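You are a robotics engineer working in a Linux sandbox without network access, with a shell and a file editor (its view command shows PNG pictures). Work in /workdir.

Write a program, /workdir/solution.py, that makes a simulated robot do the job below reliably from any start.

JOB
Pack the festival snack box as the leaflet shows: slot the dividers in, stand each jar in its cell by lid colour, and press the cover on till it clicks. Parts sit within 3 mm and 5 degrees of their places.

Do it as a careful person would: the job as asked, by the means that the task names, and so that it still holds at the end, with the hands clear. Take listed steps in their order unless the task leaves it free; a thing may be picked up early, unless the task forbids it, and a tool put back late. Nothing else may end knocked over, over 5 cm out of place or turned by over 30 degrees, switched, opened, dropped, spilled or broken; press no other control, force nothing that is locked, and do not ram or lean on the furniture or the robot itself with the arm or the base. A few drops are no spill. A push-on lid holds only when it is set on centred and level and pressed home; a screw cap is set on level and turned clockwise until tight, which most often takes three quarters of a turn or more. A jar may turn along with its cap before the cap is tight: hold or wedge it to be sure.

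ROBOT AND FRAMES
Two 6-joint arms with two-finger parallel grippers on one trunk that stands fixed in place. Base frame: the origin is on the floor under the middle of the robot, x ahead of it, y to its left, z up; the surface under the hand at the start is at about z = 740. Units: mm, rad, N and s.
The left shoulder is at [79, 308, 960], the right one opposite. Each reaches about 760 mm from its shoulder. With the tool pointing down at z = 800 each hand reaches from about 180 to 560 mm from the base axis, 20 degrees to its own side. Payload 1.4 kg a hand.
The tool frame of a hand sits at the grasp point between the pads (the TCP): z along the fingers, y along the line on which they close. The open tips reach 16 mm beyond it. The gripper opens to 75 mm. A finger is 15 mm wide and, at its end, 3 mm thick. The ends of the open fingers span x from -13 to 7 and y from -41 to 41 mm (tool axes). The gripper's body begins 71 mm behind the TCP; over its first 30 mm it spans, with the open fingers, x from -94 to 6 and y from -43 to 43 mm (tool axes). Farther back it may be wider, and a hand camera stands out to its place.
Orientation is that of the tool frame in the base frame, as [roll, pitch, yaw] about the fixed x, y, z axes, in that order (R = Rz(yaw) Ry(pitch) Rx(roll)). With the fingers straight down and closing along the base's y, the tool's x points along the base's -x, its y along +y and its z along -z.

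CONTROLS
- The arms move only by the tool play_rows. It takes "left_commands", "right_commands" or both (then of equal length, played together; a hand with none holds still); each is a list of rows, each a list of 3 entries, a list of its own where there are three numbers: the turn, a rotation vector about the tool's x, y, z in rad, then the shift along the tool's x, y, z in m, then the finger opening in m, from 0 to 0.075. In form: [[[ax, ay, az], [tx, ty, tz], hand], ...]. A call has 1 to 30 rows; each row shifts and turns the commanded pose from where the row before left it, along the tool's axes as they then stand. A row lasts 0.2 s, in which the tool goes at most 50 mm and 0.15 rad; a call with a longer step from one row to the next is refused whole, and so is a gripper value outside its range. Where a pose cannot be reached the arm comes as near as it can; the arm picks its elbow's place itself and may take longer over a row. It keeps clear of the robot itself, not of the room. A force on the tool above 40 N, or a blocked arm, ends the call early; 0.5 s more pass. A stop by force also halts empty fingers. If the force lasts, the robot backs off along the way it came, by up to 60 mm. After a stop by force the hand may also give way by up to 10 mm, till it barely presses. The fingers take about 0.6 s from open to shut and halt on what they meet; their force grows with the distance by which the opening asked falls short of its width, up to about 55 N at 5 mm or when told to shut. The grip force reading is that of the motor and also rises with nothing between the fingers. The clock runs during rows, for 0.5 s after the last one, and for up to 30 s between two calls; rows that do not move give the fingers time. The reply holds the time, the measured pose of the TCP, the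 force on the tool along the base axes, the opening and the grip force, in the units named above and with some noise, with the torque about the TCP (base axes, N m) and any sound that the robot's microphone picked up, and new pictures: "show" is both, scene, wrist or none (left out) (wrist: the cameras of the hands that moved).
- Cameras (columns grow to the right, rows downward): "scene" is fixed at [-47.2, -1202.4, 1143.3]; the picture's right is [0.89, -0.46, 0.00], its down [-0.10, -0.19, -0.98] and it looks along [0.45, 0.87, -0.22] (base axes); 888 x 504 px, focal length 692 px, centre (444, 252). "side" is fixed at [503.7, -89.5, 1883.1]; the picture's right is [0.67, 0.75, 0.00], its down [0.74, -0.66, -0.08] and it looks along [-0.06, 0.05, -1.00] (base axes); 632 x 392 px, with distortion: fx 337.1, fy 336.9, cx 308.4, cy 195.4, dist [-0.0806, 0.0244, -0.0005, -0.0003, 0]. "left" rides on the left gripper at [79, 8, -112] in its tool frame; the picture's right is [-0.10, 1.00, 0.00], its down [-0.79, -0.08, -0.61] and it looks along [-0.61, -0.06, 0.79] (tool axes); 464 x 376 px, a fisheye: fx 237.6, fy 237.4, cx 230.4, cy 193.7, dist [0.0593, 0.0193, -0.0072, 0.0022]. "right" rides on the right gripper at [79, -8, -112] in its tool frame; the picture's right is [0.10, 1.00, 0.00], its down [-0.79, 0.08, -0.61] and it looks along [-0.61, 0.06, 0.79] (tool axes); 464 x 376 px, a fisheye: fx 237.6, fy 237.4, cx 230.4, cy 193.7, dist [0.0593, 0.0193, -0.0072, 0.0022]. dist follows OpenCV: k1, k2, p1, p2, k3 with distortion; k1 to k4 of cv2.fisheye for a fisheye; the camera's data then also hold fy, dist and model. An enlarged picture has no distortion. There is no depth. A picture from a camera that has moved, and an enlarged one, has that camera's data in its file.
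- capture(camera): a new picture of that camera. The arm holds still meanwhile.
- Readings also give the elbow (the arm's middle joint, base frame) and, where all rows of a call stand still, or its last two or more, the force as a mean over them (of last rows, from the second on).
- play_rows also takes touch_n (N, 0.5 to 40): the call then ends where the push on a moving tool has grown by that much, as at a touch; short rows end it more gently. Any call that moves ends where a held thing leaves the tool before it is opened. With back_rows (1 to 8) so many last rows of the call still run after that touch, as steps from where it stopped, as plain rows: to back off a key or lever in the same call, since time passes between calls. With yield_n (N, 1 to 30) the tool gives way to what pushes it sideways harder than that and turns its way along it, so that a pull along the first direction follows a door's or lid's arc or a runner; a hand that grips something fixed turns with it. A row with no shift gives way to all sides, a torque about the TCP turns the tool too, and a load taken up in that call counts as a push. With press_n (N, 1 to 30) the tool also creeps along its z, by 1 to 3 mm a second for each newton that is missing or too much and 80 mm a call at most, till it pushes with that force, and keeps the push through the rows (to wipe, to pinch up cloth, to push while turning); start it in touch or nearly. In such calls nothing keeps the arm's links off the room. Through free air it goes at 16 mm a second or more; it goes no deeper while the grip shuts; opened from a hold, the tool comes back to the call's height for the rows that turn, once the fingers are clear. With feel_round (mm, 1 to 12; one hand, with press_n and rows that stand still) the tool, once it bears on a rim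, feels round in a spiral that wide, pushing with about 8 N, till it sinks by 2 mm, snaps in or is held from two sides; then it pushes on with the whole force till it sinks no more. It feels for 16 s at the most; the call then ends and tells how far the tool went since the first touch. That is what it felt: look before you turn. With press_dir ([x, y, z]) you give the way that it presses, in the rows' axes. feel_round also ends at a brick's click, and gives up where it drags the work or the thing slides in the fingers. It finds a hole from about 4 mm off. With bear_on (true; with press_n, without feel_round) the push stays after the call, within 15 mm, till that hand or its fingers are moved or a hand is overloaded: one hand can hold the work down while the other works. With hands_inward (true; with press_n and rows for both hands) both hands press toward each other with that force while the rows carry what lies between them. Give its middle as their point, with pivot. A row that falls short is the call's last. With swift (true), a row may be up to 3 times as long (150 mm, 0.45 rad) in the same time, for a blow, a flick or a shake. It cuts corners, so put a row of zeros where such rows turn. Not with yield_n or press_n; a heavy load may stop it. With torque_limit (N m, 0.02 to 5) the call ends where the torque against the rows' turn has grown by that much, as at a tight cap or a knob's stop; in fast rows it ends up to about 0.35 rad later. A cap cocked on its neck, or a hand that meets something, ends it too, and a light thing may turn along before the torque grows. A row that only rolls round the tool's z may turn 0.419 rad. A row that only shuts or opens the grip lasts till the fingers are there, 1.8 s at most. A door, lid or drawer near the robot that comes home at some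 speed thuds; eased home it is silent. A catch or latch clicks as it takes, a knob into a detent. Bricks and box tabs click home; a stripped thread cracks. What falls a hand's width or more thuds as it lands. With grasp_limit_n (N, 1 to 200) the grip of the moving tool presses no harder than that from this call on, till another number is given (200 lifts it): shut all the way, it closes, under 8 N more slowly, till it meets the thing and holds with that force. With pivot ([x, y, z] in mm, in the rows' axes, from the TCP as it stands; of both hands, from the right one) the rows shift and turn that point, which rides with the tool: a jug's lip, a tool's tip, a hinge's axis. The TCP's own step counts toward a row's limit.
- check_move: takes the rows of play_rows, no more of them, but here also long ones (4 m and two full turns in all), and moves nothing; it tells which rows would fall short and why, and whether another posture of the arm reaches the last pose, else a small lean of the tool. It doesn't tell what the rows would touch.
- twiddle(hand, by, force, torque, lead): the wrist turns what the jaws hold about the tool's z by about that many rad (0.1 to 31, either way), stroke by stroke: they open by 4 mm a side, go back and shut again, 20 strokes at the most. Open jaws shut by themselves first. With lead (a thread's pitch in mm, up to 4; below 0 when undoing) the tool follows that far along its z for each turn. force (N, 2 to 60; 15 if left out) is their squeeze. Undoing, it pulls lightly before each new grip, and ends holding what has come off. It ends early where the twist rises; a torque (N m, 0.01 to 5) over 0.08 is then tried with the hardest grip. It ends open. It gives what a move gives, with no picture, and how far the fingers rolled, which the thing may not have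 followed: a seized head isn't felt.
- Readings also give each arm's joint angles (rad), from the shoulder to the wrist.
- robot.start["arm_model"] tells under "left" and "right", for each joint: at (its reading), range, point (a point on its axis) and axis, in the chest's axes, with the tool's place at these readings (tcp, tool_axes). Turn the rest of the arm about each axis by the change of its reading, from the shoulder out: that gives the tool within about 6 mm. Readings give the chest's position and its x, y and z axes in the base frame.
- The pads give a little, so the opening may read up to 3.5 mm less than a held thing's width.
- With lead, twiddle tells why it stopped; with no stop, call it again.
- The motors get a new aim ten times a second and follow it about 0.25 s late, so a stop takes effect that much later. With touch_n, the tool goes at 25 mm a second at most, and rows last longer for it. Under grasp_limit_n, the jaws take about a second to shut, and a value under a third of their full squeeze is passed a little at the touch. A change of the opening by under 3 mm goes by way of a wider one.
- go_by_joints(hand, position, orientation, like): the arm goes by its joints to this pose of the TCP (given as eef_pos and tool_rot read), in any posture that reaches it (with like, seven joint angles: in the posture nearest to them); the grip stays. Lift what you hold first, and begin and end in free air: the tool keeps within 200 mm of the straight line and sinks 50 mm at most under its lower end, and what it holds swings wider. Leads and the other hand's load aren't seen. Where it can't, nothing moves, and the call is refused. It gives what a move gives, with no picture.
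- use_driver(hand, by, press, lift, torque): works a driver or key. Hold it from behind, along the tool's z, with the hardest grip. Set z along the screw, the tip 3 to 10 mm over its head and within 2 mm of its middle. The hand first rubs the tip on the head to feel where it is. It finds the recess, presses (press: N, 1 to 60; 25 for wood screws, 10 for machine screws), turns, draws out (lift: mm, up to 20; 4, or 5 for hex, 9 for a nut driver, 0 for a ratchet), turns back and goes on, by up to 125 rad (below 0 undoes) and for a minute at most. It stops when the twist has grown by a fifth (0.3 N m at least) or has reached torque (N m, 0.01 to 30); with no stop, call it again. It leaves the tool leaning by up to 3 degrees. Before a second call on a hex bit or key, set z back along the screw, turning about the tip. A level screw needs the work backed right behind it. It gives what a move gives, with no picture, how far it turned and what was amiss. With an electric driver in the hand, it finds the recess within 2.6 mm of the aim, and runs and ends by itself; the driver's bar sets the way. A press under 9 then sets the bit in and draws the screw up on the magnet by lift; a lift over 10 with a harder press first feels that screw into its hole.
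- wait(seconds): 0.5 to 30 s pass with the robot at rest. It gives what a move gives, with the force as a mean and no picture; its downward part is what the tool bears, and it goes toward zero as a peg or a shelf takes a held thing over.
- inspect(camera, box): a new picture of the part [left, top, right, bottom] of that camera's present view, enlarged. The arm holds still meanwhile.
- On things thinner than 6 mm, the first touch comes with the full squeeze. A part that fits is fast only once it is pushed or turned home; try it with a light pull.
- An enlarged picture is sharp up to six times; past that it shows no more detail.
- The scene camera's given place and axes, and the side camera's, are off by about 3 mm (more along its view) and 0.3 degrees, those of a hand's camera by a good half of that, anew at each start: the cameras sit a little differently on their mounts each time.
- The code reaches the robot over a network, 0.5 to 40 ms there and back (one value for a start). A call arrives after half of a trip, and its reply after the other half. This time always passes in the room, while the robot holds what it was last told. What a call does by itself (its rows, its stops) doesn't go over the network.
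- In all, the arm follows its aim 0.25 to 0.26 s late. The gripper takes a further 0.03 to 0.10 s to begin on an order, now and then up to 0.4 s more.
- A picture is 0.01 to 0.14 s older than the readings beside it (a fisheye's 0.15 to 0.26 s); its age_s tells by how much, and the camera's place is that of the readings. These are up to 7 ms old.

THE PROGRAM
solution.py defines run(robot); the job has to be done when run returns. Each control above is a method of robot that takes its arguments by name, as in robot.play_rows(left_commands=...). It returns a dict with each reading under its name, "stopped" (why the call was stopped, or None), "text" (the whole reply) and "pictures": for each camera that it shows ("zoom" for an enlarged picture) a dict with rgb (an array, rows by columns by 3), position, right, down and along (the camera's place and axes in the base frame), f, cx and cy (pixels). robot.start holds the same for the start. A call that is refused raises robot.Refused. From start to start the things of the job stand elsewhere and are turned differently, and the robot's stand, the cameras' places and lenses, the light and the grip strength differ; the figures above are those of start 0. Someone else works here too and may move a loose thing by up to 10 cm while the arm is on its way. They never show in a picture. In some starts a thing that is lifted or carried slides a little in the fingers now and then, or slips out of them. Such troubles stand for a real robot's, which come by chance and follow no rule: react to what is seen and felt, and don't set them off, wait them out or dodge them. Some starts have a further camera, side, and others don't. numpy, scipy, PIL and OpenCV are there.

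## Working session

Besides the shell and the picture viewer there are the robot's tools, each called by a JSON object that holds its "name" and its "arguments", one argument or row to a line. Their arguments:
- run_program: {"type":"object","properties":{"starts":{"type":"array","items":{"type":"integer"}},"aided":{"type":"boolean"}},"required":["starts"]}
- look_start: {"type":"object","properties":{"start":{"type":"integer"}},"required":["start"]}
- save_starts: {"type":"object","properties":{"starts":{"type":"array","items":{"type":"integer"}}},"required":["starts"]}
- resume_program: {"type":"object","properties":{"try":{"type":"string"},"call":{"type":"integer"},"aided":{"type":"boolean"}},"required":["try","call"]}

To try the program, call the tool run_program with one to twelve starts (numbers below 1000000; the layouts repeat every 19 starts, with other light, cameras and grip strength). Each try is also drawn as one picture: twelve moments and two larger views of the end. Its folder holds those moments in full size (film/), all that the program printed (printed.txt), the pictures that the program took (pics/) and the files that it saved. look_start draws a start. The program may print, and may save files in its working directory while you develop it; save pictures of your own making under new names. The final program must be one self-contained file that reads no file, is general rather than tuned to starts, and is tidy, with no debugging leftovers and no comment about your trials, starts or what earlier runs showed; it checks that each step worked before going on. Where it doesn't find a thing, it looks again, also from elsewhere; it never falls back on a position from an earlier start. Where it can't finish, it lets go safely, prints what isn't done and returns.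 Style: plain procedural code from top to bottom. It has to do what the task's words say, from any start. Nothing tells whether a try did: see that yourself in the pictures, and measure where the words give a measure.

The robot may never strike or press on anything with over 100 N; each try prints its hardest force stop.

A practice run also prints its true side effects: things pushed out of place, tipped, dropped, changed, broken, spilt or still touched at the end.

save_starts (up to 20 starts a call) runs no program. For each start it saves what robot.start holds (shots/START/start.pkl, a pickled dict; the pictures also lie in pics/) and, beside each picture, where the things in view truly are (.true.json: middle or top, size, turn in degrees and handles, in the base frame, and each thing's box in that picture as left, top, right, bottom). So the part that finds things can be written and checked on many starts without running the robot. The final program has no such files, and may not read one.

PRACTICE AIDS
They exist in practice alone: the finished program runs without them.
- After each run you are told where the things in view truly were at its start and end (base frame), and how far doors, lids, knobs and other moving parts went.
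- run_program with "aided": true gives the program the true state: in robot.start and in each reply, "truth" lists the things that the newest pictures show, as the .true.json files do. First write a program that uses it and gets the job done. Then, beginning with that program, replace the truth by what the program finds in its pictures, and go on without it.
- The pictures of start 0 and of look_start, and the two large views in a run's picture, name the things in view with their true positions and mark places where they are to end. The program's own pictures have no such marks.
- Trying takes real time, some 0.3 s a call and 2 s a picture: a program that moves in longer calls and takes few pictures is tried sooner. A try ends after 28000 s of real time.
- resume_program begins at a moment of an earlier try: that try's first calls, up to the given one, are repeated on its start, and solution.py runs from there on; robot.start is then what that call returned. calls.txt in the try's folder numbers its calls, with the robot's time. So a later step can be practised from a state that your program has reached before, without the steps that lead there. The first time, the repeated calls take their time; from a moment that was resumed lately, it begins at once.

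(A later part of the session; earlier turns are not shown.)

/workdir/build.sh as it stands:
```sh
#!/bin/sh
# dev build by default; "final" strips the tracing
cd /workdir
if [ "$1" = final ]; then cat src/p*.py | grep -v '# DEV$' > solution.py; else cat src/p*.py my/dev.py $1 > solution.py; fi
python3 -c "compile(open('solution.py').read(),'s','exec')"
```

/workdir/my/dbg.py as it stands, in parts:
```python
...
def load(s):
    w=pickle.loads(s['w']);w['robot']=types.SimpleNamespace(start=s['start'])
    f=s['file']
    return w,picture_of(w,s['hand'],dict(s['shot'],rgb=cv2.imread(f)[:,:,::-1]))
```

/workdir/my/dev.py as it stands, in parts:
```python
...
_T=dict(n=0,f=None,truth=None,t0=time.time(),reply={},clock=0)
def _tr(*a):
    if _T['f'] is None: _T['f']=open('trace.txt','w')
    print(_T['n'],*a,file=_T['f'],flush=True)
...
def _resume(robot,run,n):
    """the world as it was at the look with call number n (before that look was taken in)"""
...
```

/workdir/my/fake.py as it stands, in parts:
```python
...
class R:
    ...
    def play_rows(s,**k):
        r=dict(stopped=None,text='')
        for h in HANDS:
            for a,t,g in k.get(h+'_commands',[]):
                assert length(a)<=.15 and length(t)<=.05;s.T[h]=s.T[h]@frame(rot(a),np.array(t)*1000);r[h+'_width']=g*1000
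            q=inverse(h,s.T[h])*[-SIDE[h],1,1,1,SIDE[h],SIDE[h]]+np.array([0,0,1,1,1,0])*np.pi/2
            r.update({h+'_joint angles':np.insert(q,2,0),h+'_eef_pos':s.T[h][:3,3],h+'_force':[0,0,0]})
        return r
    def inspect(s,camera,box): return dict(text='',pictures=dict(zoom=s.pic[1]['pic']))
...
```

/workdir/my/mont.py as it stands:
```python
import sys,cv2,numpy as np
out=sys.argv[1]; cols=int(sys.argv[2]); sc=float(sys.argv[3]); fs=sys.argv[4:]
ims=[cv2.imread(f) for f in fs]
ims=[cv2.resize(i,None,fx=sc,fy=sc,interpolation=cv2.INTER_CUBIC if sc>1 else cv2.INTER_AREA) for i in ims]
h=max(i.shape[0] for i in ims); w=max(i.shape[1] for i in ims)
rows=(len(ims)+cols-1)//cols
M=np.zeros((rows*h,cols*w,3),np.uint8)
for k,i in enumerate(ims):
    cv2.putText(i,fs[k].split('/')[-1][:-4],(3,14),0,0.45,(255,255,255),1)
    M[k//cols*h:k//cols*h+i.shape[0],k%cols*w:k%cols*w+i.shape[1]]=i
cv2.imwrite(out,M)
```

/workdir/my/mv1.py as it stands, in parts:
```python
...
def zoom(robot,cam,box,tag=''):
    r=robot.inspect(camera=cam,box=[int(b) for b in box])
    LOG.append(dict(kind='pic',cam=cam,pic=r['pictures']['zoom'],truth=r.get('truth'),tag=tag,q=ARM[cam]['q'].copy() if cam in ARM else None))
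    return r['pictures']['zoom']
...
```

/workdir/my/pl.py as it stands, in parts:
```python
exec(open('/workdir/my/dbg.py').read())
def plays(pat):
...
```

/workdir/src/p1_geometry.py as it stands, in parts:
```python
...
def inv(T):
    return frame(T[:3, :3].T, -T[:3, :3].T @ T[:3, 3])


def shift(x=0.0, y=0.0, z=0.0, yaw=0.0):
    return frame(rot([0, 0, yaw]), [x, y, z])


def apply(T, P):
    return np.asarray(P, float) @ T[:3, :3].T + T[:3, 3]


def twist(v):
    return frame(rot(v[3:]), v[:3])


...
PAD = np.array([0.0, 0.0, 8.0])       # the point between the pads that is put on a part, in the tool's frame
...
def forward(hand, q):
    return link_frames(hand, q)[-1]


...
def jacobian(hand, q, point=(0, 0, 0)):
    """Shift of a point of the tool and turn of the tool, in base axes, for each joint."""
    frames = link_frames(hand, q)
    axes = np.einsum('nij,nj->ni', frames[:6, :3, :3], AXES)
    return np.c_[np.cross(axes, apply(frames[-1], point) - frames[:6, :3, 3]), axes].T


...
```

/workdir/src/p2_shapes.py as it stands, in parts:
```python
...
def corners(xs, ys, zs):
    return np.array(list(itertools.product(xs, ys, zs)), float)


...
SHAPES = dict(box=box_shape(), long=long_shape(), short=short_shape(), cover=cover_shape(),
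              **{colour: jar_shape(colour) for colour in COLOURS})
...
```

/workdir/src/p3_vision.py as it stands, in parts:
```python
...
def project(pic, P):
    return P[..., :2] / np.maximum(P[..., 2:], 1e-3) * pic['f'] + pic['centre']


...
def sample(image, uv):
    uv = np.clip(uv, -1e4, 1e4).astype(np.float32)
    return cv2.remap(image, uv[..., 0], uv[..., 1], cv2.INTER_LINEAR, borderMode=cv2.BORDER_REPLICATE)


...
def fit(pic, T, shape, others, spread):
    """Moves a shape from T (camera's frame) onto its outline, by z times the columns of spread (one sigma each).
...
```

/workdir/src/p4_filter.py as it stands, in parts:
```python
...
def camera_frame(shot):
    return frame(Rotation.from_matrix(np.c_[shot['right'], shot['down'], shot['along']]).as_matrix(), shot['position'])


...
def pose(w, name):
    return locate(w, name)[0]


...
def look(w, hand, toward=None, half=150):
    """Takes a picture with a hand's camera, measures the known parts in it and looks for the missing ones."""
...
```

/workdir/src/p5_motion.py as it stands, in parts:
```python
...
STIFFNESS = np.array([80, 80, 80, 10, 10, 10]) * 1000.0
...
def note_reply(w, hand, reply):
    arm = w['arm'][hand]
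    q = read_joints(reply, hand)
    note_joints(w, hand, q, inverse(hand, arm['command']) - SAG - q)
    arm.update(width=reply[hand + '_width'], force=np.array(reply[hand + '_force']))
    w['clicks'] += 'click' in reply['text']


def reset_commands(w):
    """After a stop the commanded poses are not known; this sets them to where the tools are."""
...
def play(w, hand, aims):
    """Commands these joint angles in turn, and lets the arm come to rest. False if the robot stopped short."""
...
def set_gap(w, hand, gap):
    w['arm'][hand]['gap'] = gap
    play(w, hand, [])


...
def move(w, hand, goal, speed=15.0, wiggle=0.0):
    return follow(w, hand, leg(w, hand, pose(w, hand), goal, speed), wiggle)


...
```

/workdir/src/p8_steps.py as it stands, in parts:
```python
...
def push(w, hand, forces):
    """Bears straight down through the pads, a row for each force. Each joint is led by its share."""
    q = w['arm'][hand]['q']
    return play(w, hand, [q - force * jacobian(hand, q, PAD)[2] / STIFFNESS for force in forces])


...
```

View /workdir/my/a.png

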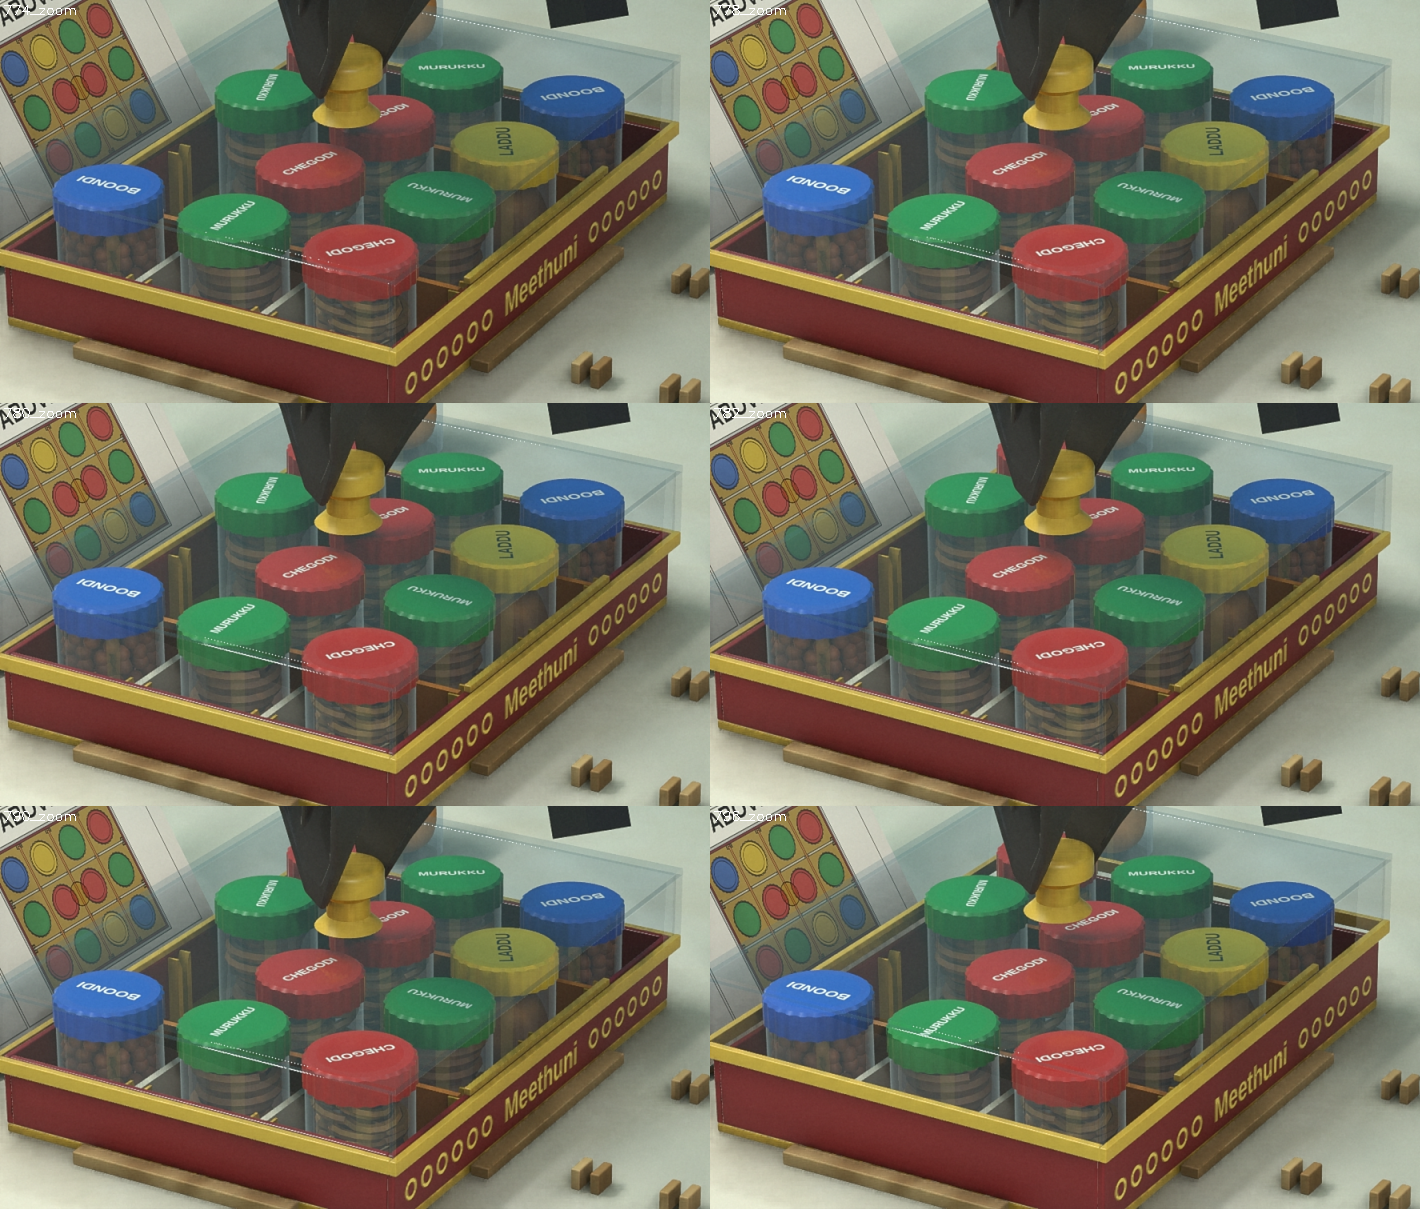

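```bash
cd /workdir && python3 - <<'E'
import cv2,glob,numpy as np,json
fs=sorted(glob.glob('runs/019_start6/pics/*zoom.png'))[-10:]
j=json.load(open(fs[0].replace('.png','.json')));print(j)
ims=[cv2.imread(f) for f in fs];print(ims[0].shape)
lab=['0','6','12','20','28>12','36 blk','42 blk','0','-4','-8']
def sh(a,b,box):
    x0,y0,x1,y1=box
    A=cv2.resize(a,None,fx=4,fy=4,interpolation=cv2.INTER_CUBIC);B=cv2.resize(b,None,fx=4,fy=4,interpolation=cv2.INTER_CUBIC)
    t=A[4*y0:4*y1,4*x0:4*x1];S=B[4*(y0-30):4*(y1+30),max(4*(x0-10),0):4*(x1+10)]
    r=cv2.matchTemplate(S,t,cv2.TM_SQDIFF);m=cv2.minMaxLoc(r)[2];return (m[0]+max(4*(x0-10),0))/4-x0,m[1]/4-30
d=np.linalg.norm(np.array(j['position'])-[567,50,785]);s=j['f']/d;print('px/mm',s)
def edge(im,x,y0,y1):
    g=im[y0:y1,x-2:x+3,1].astype(float).mean(1);dg=-np.diff(g);k=dg.argmax();return y0+(np.arange(k-2,k+3)@dg[k-2:k+3])/dg[k-2:k+3].sum()
for l,im in zip(lab,ims):
    print(l,[round((edge(im,x,a,b)-edge(ims[0],x,a,b))/s/.93,1) for x,a,b in((30,310,380),(470,430,490),(835,160,205),(440,140,178))],sh(ims[0],im,(600,340,690,385)))
crop=lambda im:np.hstack([cv2.resize(im[300:400,550:650],None,fx=3.5,fy=3.5,interpolation=cv2.INTER_CUBIC)])
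crop2=lambda im:cv2.resize(im[100:200,230:330],None,fx=3.5,fy=3.5,interpolation=cv2.INTER_CUBIC)
crop3=lambda im:cv2.resize(im[140:260,730:850],(350,350),interpolation=cv2.INTER_CUBIC)
cv2.imwrite('my/a.png',np.vstack([np.hstack([c(ims[i]) for i in(0,2,3,7)]) for c in(crop,crop2,crop3)]))
E
```

```text
{'position': [-81.8, 1128.5, 1360.3], 'right': [-0.871, -0.4913, 0.0], 'down': [-0.1886, 0.3343, -0.9234], 'along': [0.4537, -0.8043, -0.3838], 'f': 4154.2, 'cx': 552.0, 'cy': 108.0, 'age_s': 0.082}
(504, 888, 3)
px/mm 3.001889116560882
0 [np.float64(0.0), np.float64(0.0), np.float64(0.0), np.float64(0.0)] (0.0, 0.0)
6 [np.float64(0.1), np.float64(0.4), np.float64(1.2), np.float64(0.3)] (0.0, 0.25)
12 [np.float64(0.2), np.float64(1.4), np.float64(-21.0), np.float64(0.9)] (0.0, 0.25)Traceback (most recent call last):
  File "<stdin>", line 15, in <module>
  File "<stdin>", line 13, in edge
ValueError: matmul: Input operand 1 has a mismatch in its core dimension 0, with gufunc signature (n?,k),(k,m?)->(n?,m?) (size 0 is different from 5)
```

View /workdir/my/a.png

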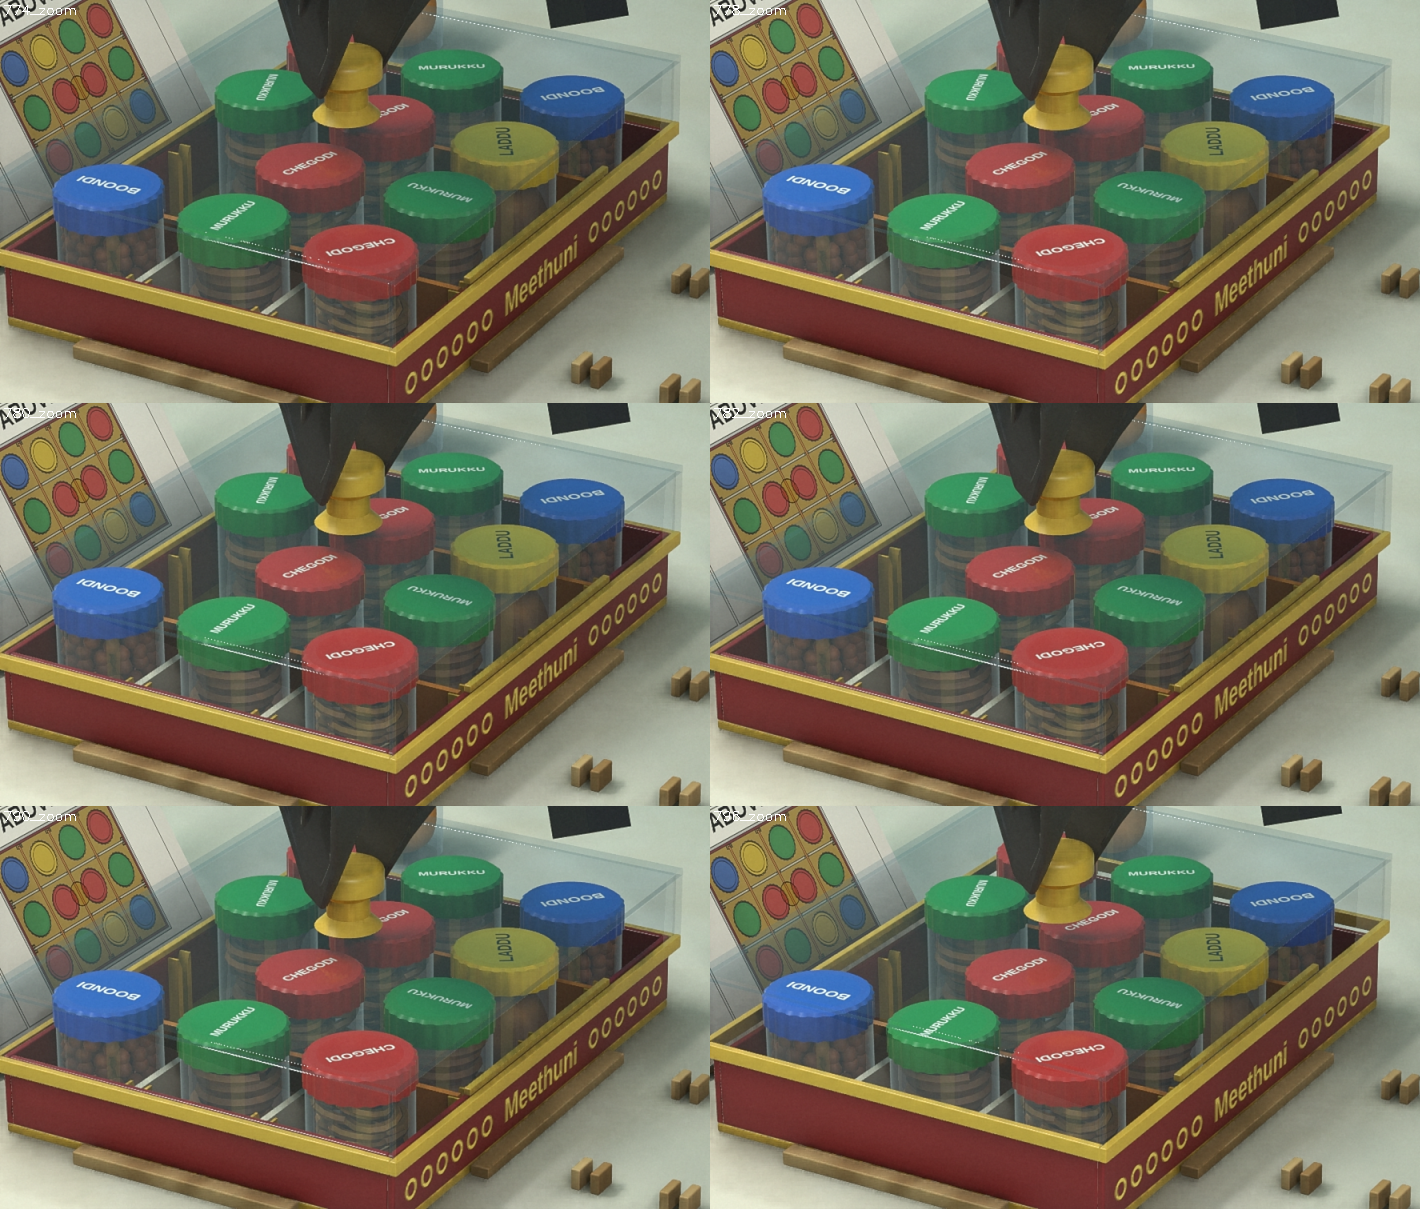

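```bash
cd /workdir && cat > my/cov.py <<'E'
import cv2,glob,numpy as np,json,sys
N=int(sys.argv[2]);fs=sorted(glob.glob(f'runs/{sys.argv[1]}/pics/*zoom.png'))[-N:]
ims=[cv2.imread(f) for f in fs];s=3.0
def edge(im,x,y0,y1):
    g=im[y0:y1,x-2:x+3,1].astype(float).mean(1);dg=-np.diff(g);k=dg[2:-3].argmax()+2;return y0+(np.arange(k-2,k+3)@dg[k-2:k+3])/dg[k-2:k+3].sum()
ref=cv2.imread('runs/019_start6/pics/774_zoom.png')
for l,im in enumerate(ims):
    print(l,[float(round((edge(im,x,a,b)-edge(ref,x,a,b))/s/.93,1)) for x,a,b in((30,310,380),(250,375,430),(470,430,490),(660,305,345),(830,175,215),(440,140,178))])
if len(sys.argv)>3:
    crop=lambda im:np.hstack([cv2.resize(im[300:400,550:650],None,fx=3.5,fy=3.5,interpolation=cv2.INTER_CUBIC)])
    crop2=lambda im:cv2.resize(im[150:250,170:270],None,fx=3.5,fy=3.5,interpolation=cv2.INTER_CUBIC)
    crop3=lambda im:cv2.resize(im[140:260,730:850],(350,350),interpolation=cv2.INTER_CUBIC)
    cv2.imwrite('my/a.png',np.vstack([np.hstack([c(ims[int(i)]) for i in sys.argv[3].split(',')]) for c in(crop,crop3)]))
E
python3 my/cov.py 019_start6 10 0,2,3,7
```

```text
0 [0.0, 0.0, 0.0, 0.0, 0.0, 0.0]
1 [0.1, 0.2, 0.4, 0.4, 0.5, 0.3]
2 [0.2, 0.8, 1.4, 1.7, 1.9, 0.9]
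3 [0.6, 1.3, 1.9, 2.7, 3.6, 1.9]
4 [0.5, 1.3, 1.9, 2.7, 3.8, 1.9]
5 [0.5, 1.2, 1.9, 2.7, 3.8, 1.8]
6 [0.5, 1.2, 1.9, 2.8, 3.6, 1.9]
7 [0.5, 1.2, 1.9, 2.8, 3.7, 1.9]
8 [0.5, 1.2, 1.9, 2.7, 3.7, 1.9]
9 [-5.9, -5.0, -4.2, -3.6, 4.2, -4.7]
```

View /workdir/my/a.png

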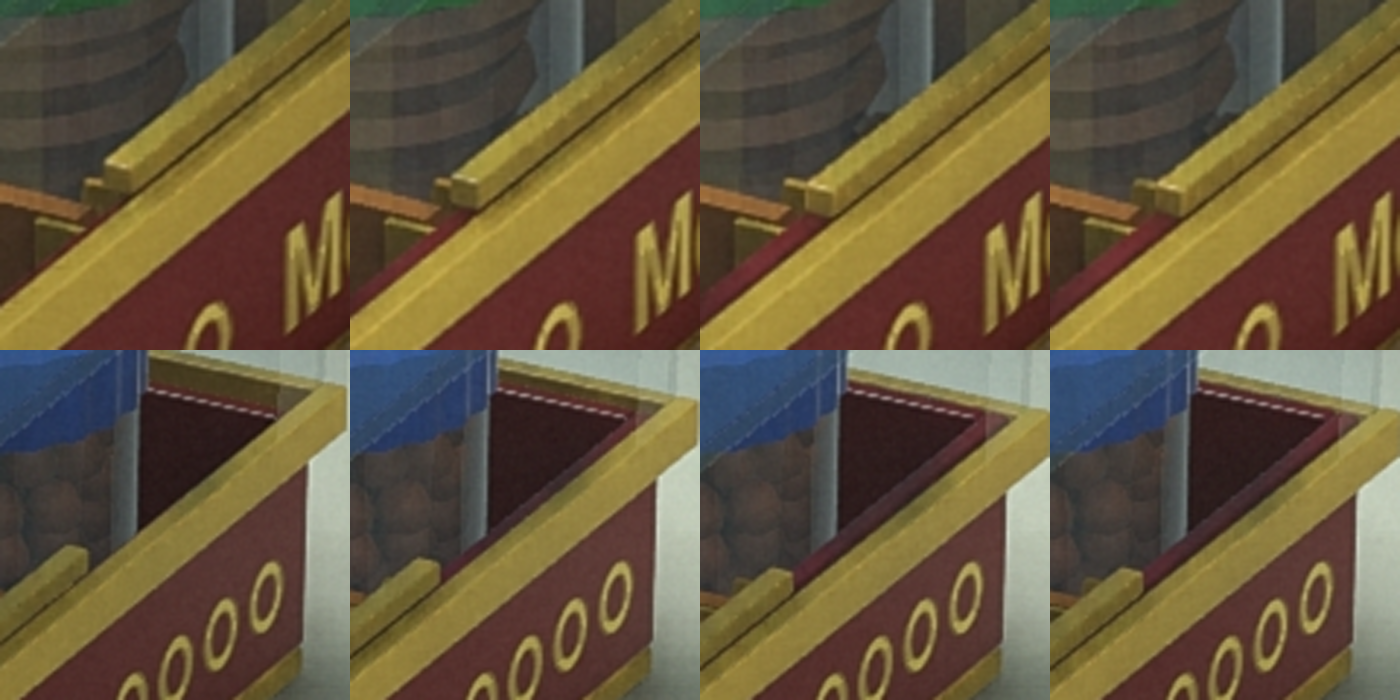

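```bash
cd /workdir && cat > my/x8.py <<'E'
def _scene(robot,pt,half=22):
    s=robot.start['pictures']['scene'];P=apply(inv(camera_frame(s)),pt);u,v=(P[:2]/P[2]*s['f']+[s['cx'],s['cy']]).astype(int).tolist()
    return robot.inspect(camera='scene',box=[u-74,v-42,u+74,v+42])
def _run(robot):
    w=_resume(robot,'017_start6',711);hand='left';name='cover 17';_T['name']=name
    w['wanted']={n:k for n,k in w['kind'].items()}
    place=shift(z=25);_T['goal']=pose(w,'box')@place;_T['place']=place
    pt=[567,50,785];arm=w['arm'][hand];arm.update(holds=None,weight=0)
    set_gap(w,hand,55);_scene(robot,pt)
    for f in (7,9,11,13,15,18,22):
        set_gap(w,hand,0)
        push(w,hand,[f-3,f,f]);_scene(robot,pt);print(f,[k for k in _T['reply'] if 'left' not in k and 'right' not in k])
        push(w,hand,[4,0]);set_gap(w,hand,55);_scene(robot,pt)
    set_gap(w,hand,0)
    for f in (-3,-5,-6,-7,-8,-9,-11):
        push(w,hand,[f,f]);_scene(robot,pt)
E
./build.sh my/x8.py
```

```text
(no output)
```

{"name": "resume_program", "arguments": {
  "try": "017_start6",
  "call": 711
}}

```text
start 6: the program ran to its end; ended at 1703 s after 63 calls; force stops 0; side effects: gift cover is still touched; picture: runs/020_start6/film.png
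truly, at the start (base frame, mm): long divider middle [392.0, 50.0, 766.0], turned -90.0 degrees; long divider middle [430.0, 50.0, 766.0], turned -90.0 degrees; short divider middle [382.0, 330.0, 766.0], turned -90.0 degrees; short divider middle [417.0, 330.0, 766.0], turned -90.0 degrees; short divider middle [452.0, 330.0, 766.0], turned -90.0 degrees; boondi jar middle [484.0, -298.0, 778.0], turned 4.0 degrees; laddu jar middle [667.0, -167.0, 778.0], turned 30.0 degrees; murukku jar middle [422.0, -200.0, 778.0], turned -90.0 degrees; chegodi jar middle [568.0, -265.0, 778.0], turned -108.0 degrees; murukku jar middle [483.0, -140.0, 778.0], turned 93.0 degrees; chegodi jar middle [384.0, -382.0, 778.0], turned -51.0 degrees; chegodi jar middle [602.0, -200.0, 778.0], turned -90.0 degrees; murukku jar middle [458.0, -383.0, 778.0], turned -95.0 degrees; chegodi jar middle [422.0, -125.0, 778.0], turned -90.0 degrees; murukku jar middle [642.0, -337.0, 778.0], turned 167.0 degrees; laddu jar middle [422.0, -275.0, 778.0], turned -90.0 degrees
truly, at the end (base frame, mm): long divider middle [596.0, 48.0, 770.0], turned -90.0 degrees; long divider middle [538.0, 49.0, 770.0], turned -90.0 degrees; short divider middle [382.0, 330.0, 766.0], turned -90.0 degrees; short divider middle [567.0, 106.0, 770.0], turned 180.0 degrees; short divider middle [566.0, -9.0, 770.0], turned 180.0 degrees; boondi jar middle [513.0, -39.0, 785.0], turned 51.0 degrees; laddu jar middle [667.0, -167.0, 778.0], turned 30.0 degrees; murukku jar middle [568.0, 135.0, 782.0], turned -89.0 degrees; chegodi jar middle [567.0, 20.0, 782.0], turned -107.0 degrees; murukku jar middle [625.0, 19.0, 782.0], turned 110.0 degrees; chegodi jar middle [515.0, 135.0, 785.0], turned 57.0 degrees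; chegodi jar middle [625.0, -39.0, 782.0], turned -14.0 degrees; murukku jar middle [515.0, 75.0, 786.0], turned -2.0 degrees; chegodi jar middle [567.0, 78.0, 782.0], turned -104.0 degrees; murukku jar middle [567.0, -39.0, 782.0], turned -147.0 degrees; laddu jar middle [515.0, 19.0, 785.0], turned -59.0 degrees
7 ['stopped', 'text', '6.00 times; it has an f, cx and cy of its own', 'pictures']
9 ['stopped', 'text', '6.00 times; it has an f, cx and cy of its own', 'pictures']
11 ['stopped', 'text', '6.00 times; it has an f, cx and cy of its own', 'pictures']
13 ['stopped', 'text', '6.00 times; it has an f, cx and cy of its own', 'pictures']
15 ['stopped', 'text', '6.00 times; it has an f, cx and cy of its own', 'pictures']
18 ['stopped', 'text', '6.00 times; it has an f, cx and cy of its own', 'pictures']
22 ['stopped', 'text', '6.00 times; it has an f, cx and cy of its own', 'pictures']
```

```bash
cd /workdir && cat runs/020_start6/trace.txt | cut -c1-200; python3 my/cov.py 020_start6 22
```

```text
712 gap 55 54.7 0.1 moved [ 4.1 -1.2  2.1]
714 gap 0 28.3 60.2 moved [ 0.3  0.4 -0.1]
715 push 7 d [ 0.1  1.1 -0.4] F [-1.1  0.3  6.6]
717 push 4 d [ 0.1 -0.4  0.5] F [-2.6  0.6  0.2]
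718 gap 55 55.2 0.1 moved [-0.  -0.1  0.1]
720 gap 0 28.3 60.1 moved [ 0.   0.  -0.1]
721 push 9 d [-1.  -0.6 -0.9] F [ 1.1 -0.9  9. ]
723 push 4 d [ 0.6 -0.4  1.2] F [-1.4 -0.3  1.7]
724 gap 55 55.2 0.1 moved [-0.3 -0.3 -0. ]
726 gap 0 28.3 60.0 moved [ 0.3  0.7 -0.1]
727 push 11 d [-0.8  1.1 -1.8] F [-1.3  0.2  7.6]
729 push 4 d [ 0.7 -1.7  1.7] F [-2.   0.4 -0.6]
730 gap 55 55.4 0.1 moved [ 0.  -0.   0.1]
732 gap 0 28.3 59.2 moved [-0.1 -0.  -0. ]
733 push 13 d [-1.4  1.  -2.5] F [ 0.2 -0.5 11.6]
735 push 4 d [ 1.4 -0.5  2.3] F [-2.9  0.7  0.8]
736 gap 55 55.4 0.1 moved [-0.6 -1.5  0. ]
738 gap 0 28.3 59.8 moved [ 0.  0. -0.]
739 push 15 d [-1.7  1.8 -3.1] F [ 0.7 -0.7 14.5]
741 push 4 d [ 2.5 -0.2  2.9] F [-1.8  1.4  0.4]
742 gap 55 55.4 0.1 moved [-0.5  0.3 -0.2]
744 gap 0 28.6 60.6 moved [-0.6 -0.8  0.2]
745 push 18 d [-2.3  1.7 -4. ] F [-2.   1.2 16.2]
747 push 4 d [ 2.9 -0.8  4. ] F [-3.8  1.8  0.7]
748 gap 55 54.5 0.0 moved [-0.3  0.1 -0. ]
750 gap 0 28.6 60.3 moved [0.1 0.4 0. ]
751 STOP stopped in row 8 (left hand): the arm was blocked; the commanded pose is now the measured one
753 push 22 d [-0.4 -1.1 -0.3] F [-1.8  0.2  0.4]
755 push 4 d [0.2 0.4 0. ] F [-1.6  0.8  0. ]
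756 gap 55 54.7 0.1 moved [-0.4 -0.8  0.1]
758 gap 0 28.6 60.0 moved [ 0.4  0.9 -0.1]
759 push -3 d [-0.3 -0.5 -0.1] F [-1.1 -0.2 -1.9]
761 push -5 d [-0.1 -0.4  0.3] F [ 0.5 -0.5 -3. ]
763 push -6 d [-0.  -0.5  0.3] F [ 0.7 -1.5 -4.1]
765 push -7 d [0.2 0.4 0.3] F [ 0.9 -0.7 -5.5]
767 push -8 d [ 0.4 -0.1  0.5] F [-1.3  1.3 -2.1]
769 STOP stopped in row 5 (left hand): the arm was blocked; the commanded pose is now the measured one
771 push -9 d [-0.8  0.5 -0.3] F [-0.4 -0.2  0.3]
773 push -11 d [13.8 -7.5 25.8] F [-0.6 -0.3 -3.4]
774 END real 78 cpu 2
0 [-0.6, -0.1, 0.5, 1.4, 2.0, 0.6]
1 [-0.5, 0.1, 0.6, 1.5, 2.2, 0.7]
2 [-0.6, -0.1, 0.5, 1.4, 2.1, 0.5]
3 [-0.6, -0.0, 0.5, 1.3, 2.1, 0.6]
4 [-0.6, -0.1, 0.5, 1.1, 1.8, 0.5]
5 [-0.6, -0.1, 0.5, 1.1, 1.9, 0.6]
6 [-0.6, -0.1, 0.5, 1.1, 1.8, 0.6]
7 [-0.5, -0.1, 0.5, 1.2, 1.9, 0.6]
8 [-0.6, -0.0, 0.5, 1.3, 1.8, 0.6]
9 [-0.5, -0.0, 0.5, 1.2, 1.9, 0.6]
10 [-0.6, -0.0, 0.5, 1.2, 2.0, 0.6]
11 [-0.5, -0.0, 0.5, 1.2, 1.8, 0.6]
12 [-0.5, -0.1, 0.5, 1.3, 2.1, 0.6]
13 [-0.5, -0.0, 0.5, 1.2, 1.9, 0.6]
14 [-0.5, -0.0, 0.5, 1.2, 2.1, 0.6]
15 [-0.6, -0.0, 0.5, 1.1, 2.1, 0.6]
16 [-0.6, -0.0, 0.5, 1.1, 2.0, 0.6]
17 [-0.6, -0.0, 0.5, 1.1, 2.0, 0.6]
18 [-0.6, -0.0, 0.5, 1.4, 1.9, 0.6]
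19 [-1.1, -0.6, -0.0, 0.6, 1.3, 0.0]
20 [-1.2, -0.9, -0.6, 0.4, 1.4, -0.2]
21 [-4.7, -7.0, -4.4, -1.7, 8.4, 3.0]
```

```bash
cd /workdir && ls runs/00[0-3]*/pics | head -60; python3 my/mont.py my/a.png 2 0.8 $(ls runs/020_start6/pics/*zoom.png | tail -22 | sed -n '1p;15p;21p;22p')
```

```text
runs/002_start8/pics:
000_left.json
000_left.png
000_right.json
000_right.png
000_scene.json
000_scene.png
000_side.json
000_side.png
001_zoom.json
001_zoom.png
002_zoom.json
002_zoom.png
003_zoom.json
003_zoom.png
004_zoom.json
004_zoom.png
005_zoom.json
005_zoom.png
006_zoom.json
006_zoom.png
007_zoom.json
007_zoom.png
008_zoom.json
008_zoom.png
009_zoom.json
009_zoom.png
010_zoom.json
010_zoom.png
011_zoom.json
011_zoom.png
012_zoom.json
012_zoom.png
013_zoom.json
013_zoom.png
014_zoom.json
014_zoom.png
015_zoom.json
015_zoom.png
016_zoom.json
016_zoom.png
017_zoom.json
017_zoom.png
018_zoom.json
018_zoom.png
019_left.json
019_left.png

runs/003_start8/pics:
000_left.json
000_left.png
000_right.json
000_right.png
000_scene.json
000_scene.png
000_side.json
000_side.png
001_zoom.json
001_zoom.png
002_zoom.json
```

View /workdir/my/a.png

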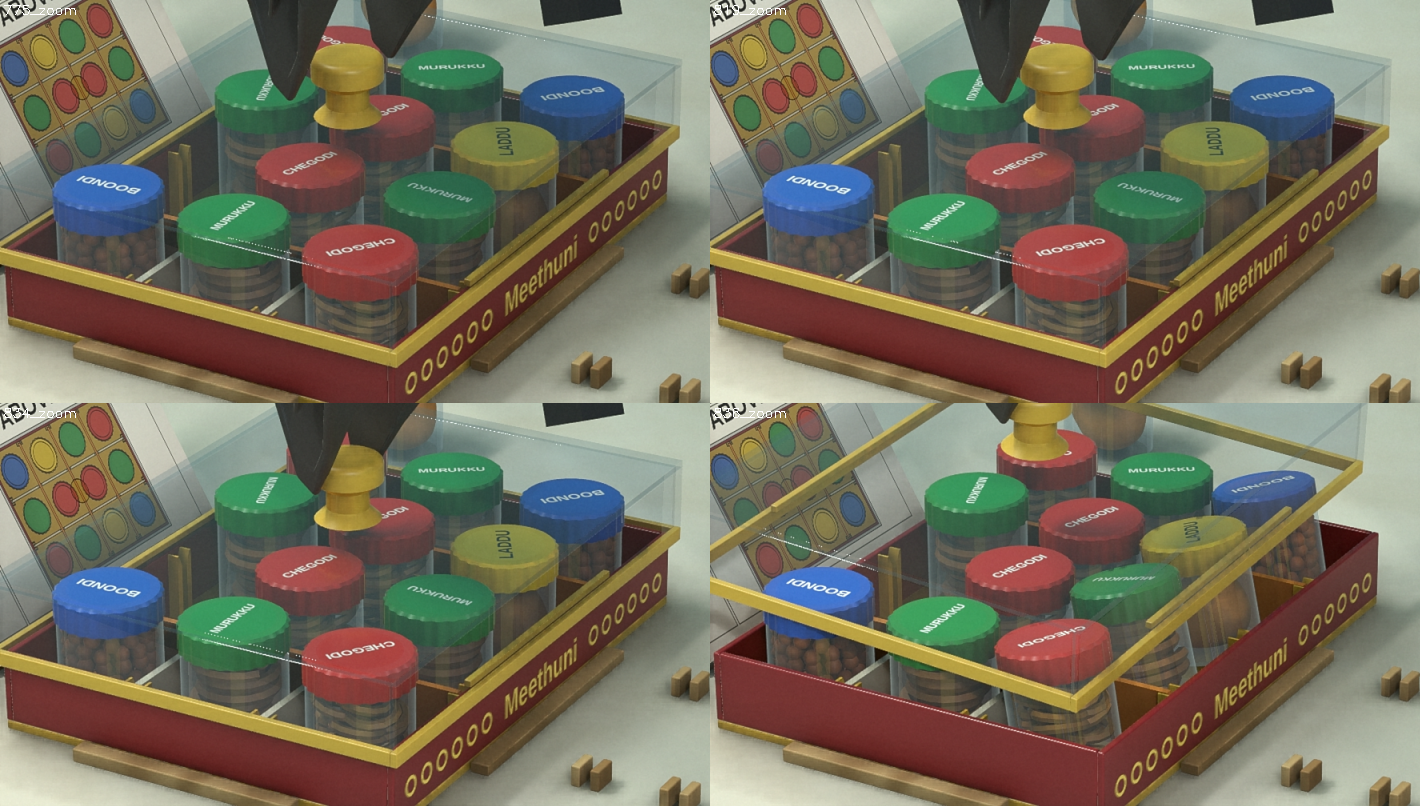

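```bash
cd /workdir && cat > my/x8.py <<'E'
def _scene(robot,pt,half=22):
    s=robot.start['pictures']['scene'];P=apply(inv(camera_frame(s)),pt);u,v=(P[:2]/P[2]*s['f']+[s['cx'],s['cy']]).astype(int).tolist()
    robot.inspect(camera='scene',box=[u-74,v-42,u+74,v+42])
    robot.inspect(camera='right',box=[135,25,335,187])
def _force(w,hand,Fs):
    q=w['arm'][hand]['q'];play(w,hand,[q+np.array(F)@jacobian(hand,q,PAD)[:3]/STIFFNESS for F in Fs]);_tr('force',Fs,w['arm'][hand]['force'],_T['reply'].get('left_mean force'))
def _run(robot):
    w=_resume(robot,'017_start6',711);hand='left';name='cover 17';_T['name']=name
    w['wanted']={n:k for n,k in w['kind'].items()}
    place=shift(z=25);_T['goal']=pose(w,'box')@place;_T['place']=place
    pt=[567,50,785];arm=w['arm'][hand];arm.update(holds=None,weight=0)
    look(w,'right',apply(pose(w,'box'),[160,190,45]),40)
    _scene(robot,pt)
    set_gap(w,hand,55);_scene(robot,pt)
    set_gap(w,hand,0)
    for f in (20,30,40):
        _force(w,hand,[[0,0,-x] for x in(15,f,f,f,f,f,15,10)]);_scene(robot,pt)
    for F in ([0,12,-10],[-20,0,-10],[0,-12,-10],[20,0,-10],[0,0,-10]):
        _force(w,hand,[F]*2);_scene(robot,pt)
    _force(w,hand,[[0,0,0]]);set_gap(w,hand,55);_scene(robot,pt)
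E
./build.sh my/x8.py
```

```text
(no output)
```

{"name": "resume_program", "arguments": {
  "try": "017_start6",
  "call": 711
}}

```text
start 6: the program ran to its end; ended at 1671 s after 43 calls; force stops 0; side effects: none; picture: runs/021_start6/film.png
truly, at the start (base frame, mm): long divider middle [392.0, 50.0, 766.0], turned -90.0 degrees; long divider middle [430.0, 50.0, 766.0], turned -90.0 degrees; short divider middle [382.0, 330.0, 766.0], turned -90.0 degrees; short divider middle [417.0, 330.0, 766.0], turned -90.0 degrees; short divider middle [452.0, 330.0, 766.0], turned -90.0 degrees; boondi jar middle [484.0, -298.0, 778.0], turned 4.0 degrees; laddu jar middle [667.0, -167.0, 778.0], turned 30.0 degrees; murukku jar middle [422.0, -200.0, 778.0], turned -90.0 degrees; chegodi jar middle [568.0, -265.0, 778.0], turned -108.0 degrees; murukku jar middle [483.0, -140.0, 778.0], turned 93.0 degrees; chegodi jar middle [384.0, -382.0, 778.0], turned -51.0 degrees; chegodi jar middle [602.0, -200.0, 778.0], turned -90.0 degrees; murukku jar middle [458.0, -383.0, 778.0], turned -95.0 degrees; chegodi jar middle [422.0, -125.0, 778.0], turned -90.0 degrees; murukku jar middle [642.0, -337.0, 778.0], turned 167.0 degrees; laddu jar middle [422.0, -275.0, 778.0], turned -90.0 degrees
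truly, at the end (base frame, mm): long divider middle [598.0, 49.0, 770.0], turned -90.0 degrees; long divider middle [540.0, 49.0, 770.0], turned -90.0 degrees; short divider middle [382.0, 330.0, 766.0], turned -90.0 degrees; short divider middle [569.0, 106.0, 770.0], turned -180.0 degrees; short divider middle [568.0, -9.0, 770.0], turned 180.0 degrees; boondi jar middle [510.0, -38.0, 782.0], turned 50.0 degrees; laddu jar middle [667.0, -167.0, 778.0], turned 30.0 degrees; murukku jar middle [569.0, 136.0, 782.0], turned -89.0 degrees; chegodi jar middle [570.0, 20.0, 782.0], turned -107.0 degrees; murukku jar middle [627.0, 19.0, 782.0], turned 110.0 degrees; chegodi jar middle [511.0, 136.0, 782.0], turned 56.0 degrees; chegodi jar middle [627.0, -39.0, 782.0], turned -14.0 degrees; murukku jar middle [510.0, 77.0, 782.0], turned -3.0 degrees; chegodi jar middle [569.0, 78.0, 782.0], turned -104.0 degrees; murukku jar middle [569.0, -39.0, 782.0], turned -147.0 degrees; laddu jar middle [511.0, 20.0, 782.0], turned -58.0 degrees
```

```bash
cd /workdir && cat runs/021_start6/trace.txt | cut -c1-200; python3 my/mont.py my/a.png 3 1 $(ls runs/021_start6/pics/*zoom.png | tail -23 | sed -n '1p;5p;11p')
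```

```text
712 look r red10!:0.40/10 cover17:0.55/29 red8:0.73/26/z4 green7:0.76/38/z3 | at [ 1.7  0.1 42.5] tilt[-0.4 -0.4] off[ 1.6 -0.   3.5] pad[ 0.1 -0.6 58.4]
715 gap 55 54.7 0.1 moved [ 4.1 -1.2  2.1]
718 gap 0 28.3 60.2 moved [ 0.3  0.4 -0.1]
719 force [[0, 0, -15], [0, 0, -20], [0, 0, -20], [0, 0, -20], [0, 0, -20], [0, 0, -20], [0, 0, -15], [0, 0, -10]] [-3.7  1.6  7.7] [-3.35, 0.86, 7.31]
722 STOP stopped in row 7 (left hand): the arm was blocked; the commanded pose is now the measured one
724 force [[0, 0, -15], [0, 0, -30], [0, 0, -30], [0, 0, -30], [0, 0, -30], [0, 0, -30], [0, 0, -15], [0, 0, -10]] [-2.4  0.5  1.2] None
727 STOP stopped in row 7 (left hand): the arm was blocked; the commanded pose is now the measured one
729 force [[0, 0, -15], [0, 0, -40], [0, 0, -40], [0, 0, -40], [0, 0, -40], [0, 0, -40], [0, 0, -15], [0, 0, -10]] [-2.3  0.9 -0.4] None
732 STOP stopped in row 7 (left hand): the arm was blocked; the commanded pose is now the measured one
734 force [[0, 12, -10], [0, 12, -10]] [ 0.4 -0.4  2.3] None
737 STOP stopped in row 9 (left hand): the arm was blocked; the commanded pose is now the measured one
739 force [[-20, 0, -10], [-20, 0, -10]] [-0.9  0.8  0.3] None
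742 force [[0, -12, -10], [0, -12, -10]] [0.2 9.2 6. ] [1.35, 9.21, 7.03]
745 force [[20, 0, -10], [20, 0, -10]] [-15.9   0.6   6.8] [-14.32, 0.17, 5.8]
748 force [[0, 0, -10], [0, 0, -10]] [-4.6  1.9  6.3] [-3.44, 0.64, 7.98]
751 force [[0, 0, 0]] [-1.9  0.2 -1. ] [-2.41, 0.77, 1.12]
752 gap 55 55.2 0.1 moved [0.1 0.  0.1]
754 END real 50 cpu 1
```

View /workdir/my/a.png

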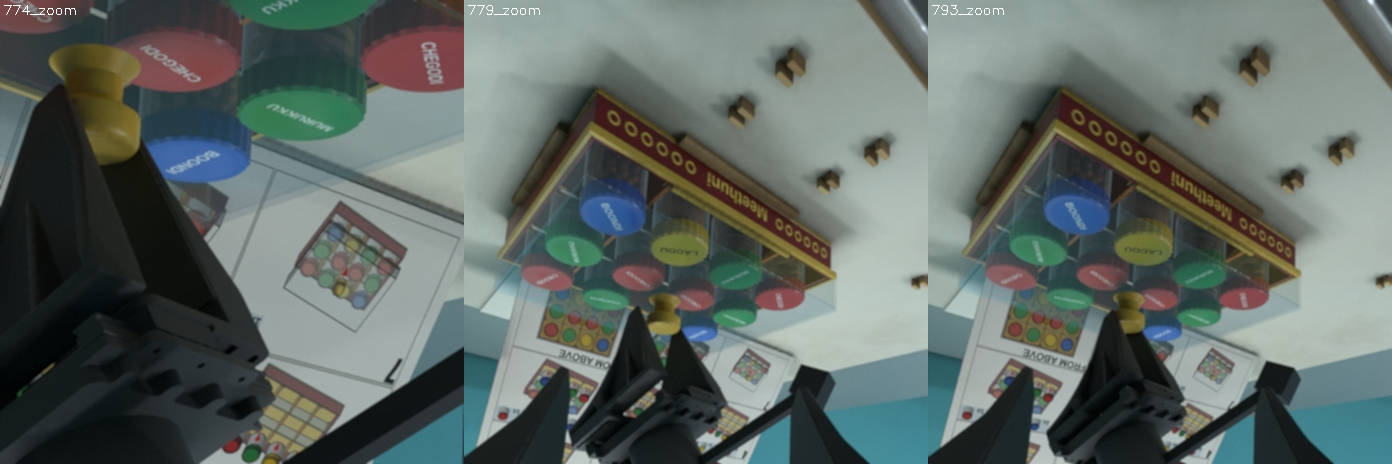

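```bash
cd /workdir && cat > my/tri.py <<'E'
exec(open('/workdir/my/dbg.py').read())
N=int(sys.argv[2]);fs=sorted(glob.glob(f'runs/{sys.argv[1]}/pics/*zoom.png'))[-2*N:]
ref=sorted(glob.glob('runs/021_start6/pics/*zoom.png'))[-20:-18]
def rd(f):
    j=json.load(open(f.replace('.png','.json')));return dict(rgb=cv2.imread(f)[:,:,::-1].astype(np.float32),f=j['f'],centre=np.array([j['cx'],j['cy']])-.5,T=camera_frame(j))
R=[rd(f) for f in ref]
# photometric alignment of textured 3D points of cover and box against the reference pair
def place(pic,kind,T,sig):
    Tc=inv(pic['T'])@T
    for s in (1,.3):
        sp=np.diag(sig)*s;f=fit(pic,Tc,SHAPES[kind],[],sp);Tc=Tc@twist(sp@f['z'])
    return Tc,f['share']
C=[place(p,'cover',shift(568,49,779),[9,9,9,.015,.015,.015]) for p in R];print([c[1] for c in C])
def face(xs,ys,zs): return corners(xs,ys,zs)
cov=[np.vstack([face([-93.8],np.arange(-125,125,.5),np.arange(-1.5,3,.3)),face(np.arange(-95,95,.5),[s*123.3],np.arange(-1.5,3,.3))]) for s in(1,-1)]
box=[np.vstack([face([-89.5],np.arange(-121,121,.5),np.arange(-21,-4,.5)),face(np.arange(-92,92,.5),[s*118.6],np.arange(-21,-8,.5))]) for s in(1,-1)]
def align(P,pts,dof):
    d=np.zeros(6)
    for b in (3,2,1,1,1,1):
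        A=[];y=[]
        for pic,r,(T,_),X in zip(P,R,C,pts):
            g=lambda p:cv2.GaussianBlur(p['rgb'][...,1]/p['rgb'][...,1].mean(),(0,0),b*(1 if p['f']>2000 else .6));G=g(pic)
            val=lambda im,d:sample(im,project(pic,apply(T@twist(d),X))[None])[0]
            J=np.stack([(val(G,d+e)-val(G,d-e))/2/e.sum() for e in np.diag([.2,.2,.2,.002,.002,.002])[dof]],1)
            A.append(J);y.append(val(g(r),np.zeros(6))-val(G,d))
        d[dof]+=np.linalg.lstsq(np.vstack(A),np.concatenate(y),rcond=None)[0]
    return np.r_[d[:3],np.degrees(d[3:])]
for i in range(N):
    P=[rd(f) for f in fs[2*i:2*i+2]]
    c,b=align(P,cov,[0,1,2,3,4,5]),align(P,box,[0,1,2,5]);print(i,'cover',c,'box',b[[0,1,2,5]],'rel',(c-b)[[0,1,2,5]])
E
python3 my/tri.py 021_start6 11
```

```text
[np.float64(0.4119922630560928), np.float64(0.43846153846153846)]
0 cover [ 0.1   0.01  0.64 -0.34  0.37  0.  ] box [-0.11  0.25  0.19  0.01] rel [ 0.21 -0.24  0.45 -0.01]
1 cover [0. 0. 0. 0. 0. 0.] box [0. 0. 0. 0.] rel [0. 0. 0. 0.]
2 cover [-0.17  0.05 -1.21  0.04 -0.02  0.02] box [ 0.03 -0.14 -0.48  0.  ] rel [-0.2   0.19 -0.73  0.02]
3 cover [-0.16  0.01 -1.25  0.05 -0.02  0.03] box [ 0.03 -0.16 -0.51  0.  ] rel [-0.19  0.17 -0.74  0.02]
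4 cover [-0.19 -0.03 -1.35  0.08 -0.02  0.04] box [-0.02 -0.18 -0.62 -0.01] rel [-0.17  0.16 -0.73  0.04]
5 cover [-0.23  0.21 -1.31  0.09 -0.01  0.06] box [-0.04  0.04 -0.58  0.01] rel [-0.19  0.17 -0.73  0.04]
6 cover [-1.2   0.53 -1.25  0.1  -0.05  0.1 ] box [-1.07  0.34 -0.52  0.04] rel [-0.13  0.19 -0.73  0.05]
7 cover [-1.13  0.25 -1.34  0.1  -0.04  0.08] box [-0.99  0.07 -0.61  0.03] rel [-0.13  0.18 -0.73  0.05]
8 cover [ 1.78  0.18 -1.31  0.07  0.03  0.12] box [ 2.02 -0.02 -0.57  0.08] rel [-0.25  0.2  -0.74  0.04]
9 cover [ 1.71  0.33 -1.26  0.08  0.02  0.11] box [ 1.95  0.14 -0.53  0.07] rel [-0.24  0.18 -0.73  0.04]
10 cover [ 1.72  0.36 -1.27  0.09  0.01  0.12] box [ 1.92  0.19 -0.51  0.07] rel [-0.21  0.18 -0.76  0.05]
```

```bash
cd /workdir
python3 - <<'E'
s=open('/workdir/my/x8.py').read()
i=s.index("    look(w,'right'")
s=s[:i]+'''    set_gap(w,hand,55);_scene(robot,pt)
    set_gap(w,hand,0)
    still=[[[0,0,0],[0,0,0],0.0]]
    R=forward(hand,w['arm'][hand]['q'])[:3,:3]
    d=(R.T@[0,0,-1]).round(3).tolist()
    for f in (8,11,14,17,20,23,26,30):
        r=robot.play_rows(left_commands=still*15,press_n=f,bear_on=True,press_dir=d)
        _tr(f,{k:v for k,v in r.items() if 'right' not in k and k not in('text','pictures','chest axes','left_elbow','chest position') and 'joint' not in k})
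        _scene(robot,pt)
    r=robot.play_rows(left_commands=still*15,press_n=2,press_dir=d)
    _tr(f,{k:v for k,v in r.items() if 'right' not in k and k not in('text','pictures','chest axes','left_elbow','chest position') and 'joint' not in k})
    _scene(robot,pt)
    r=robot.play_rows(left_commands=still*3)
    _tr(f,{k:v for k,v in r.items() if 'right' not in k and k not in('text','pictures','chest axes','left_elbow','chest position') and 'joint' not in k})
    note_reply(w,hand,r);reset_commands(w);_tr(_T['reply']['text'][:300])
    set_gap(w,hand,55);_scene(robot,pt)
    move(w,hand,shift(z=55)@pose(w,hand))
'''
open('/workdir/my/x8.py','w').write(s)
E
./build.sh my/x8.py
```

```text
(no output)
```

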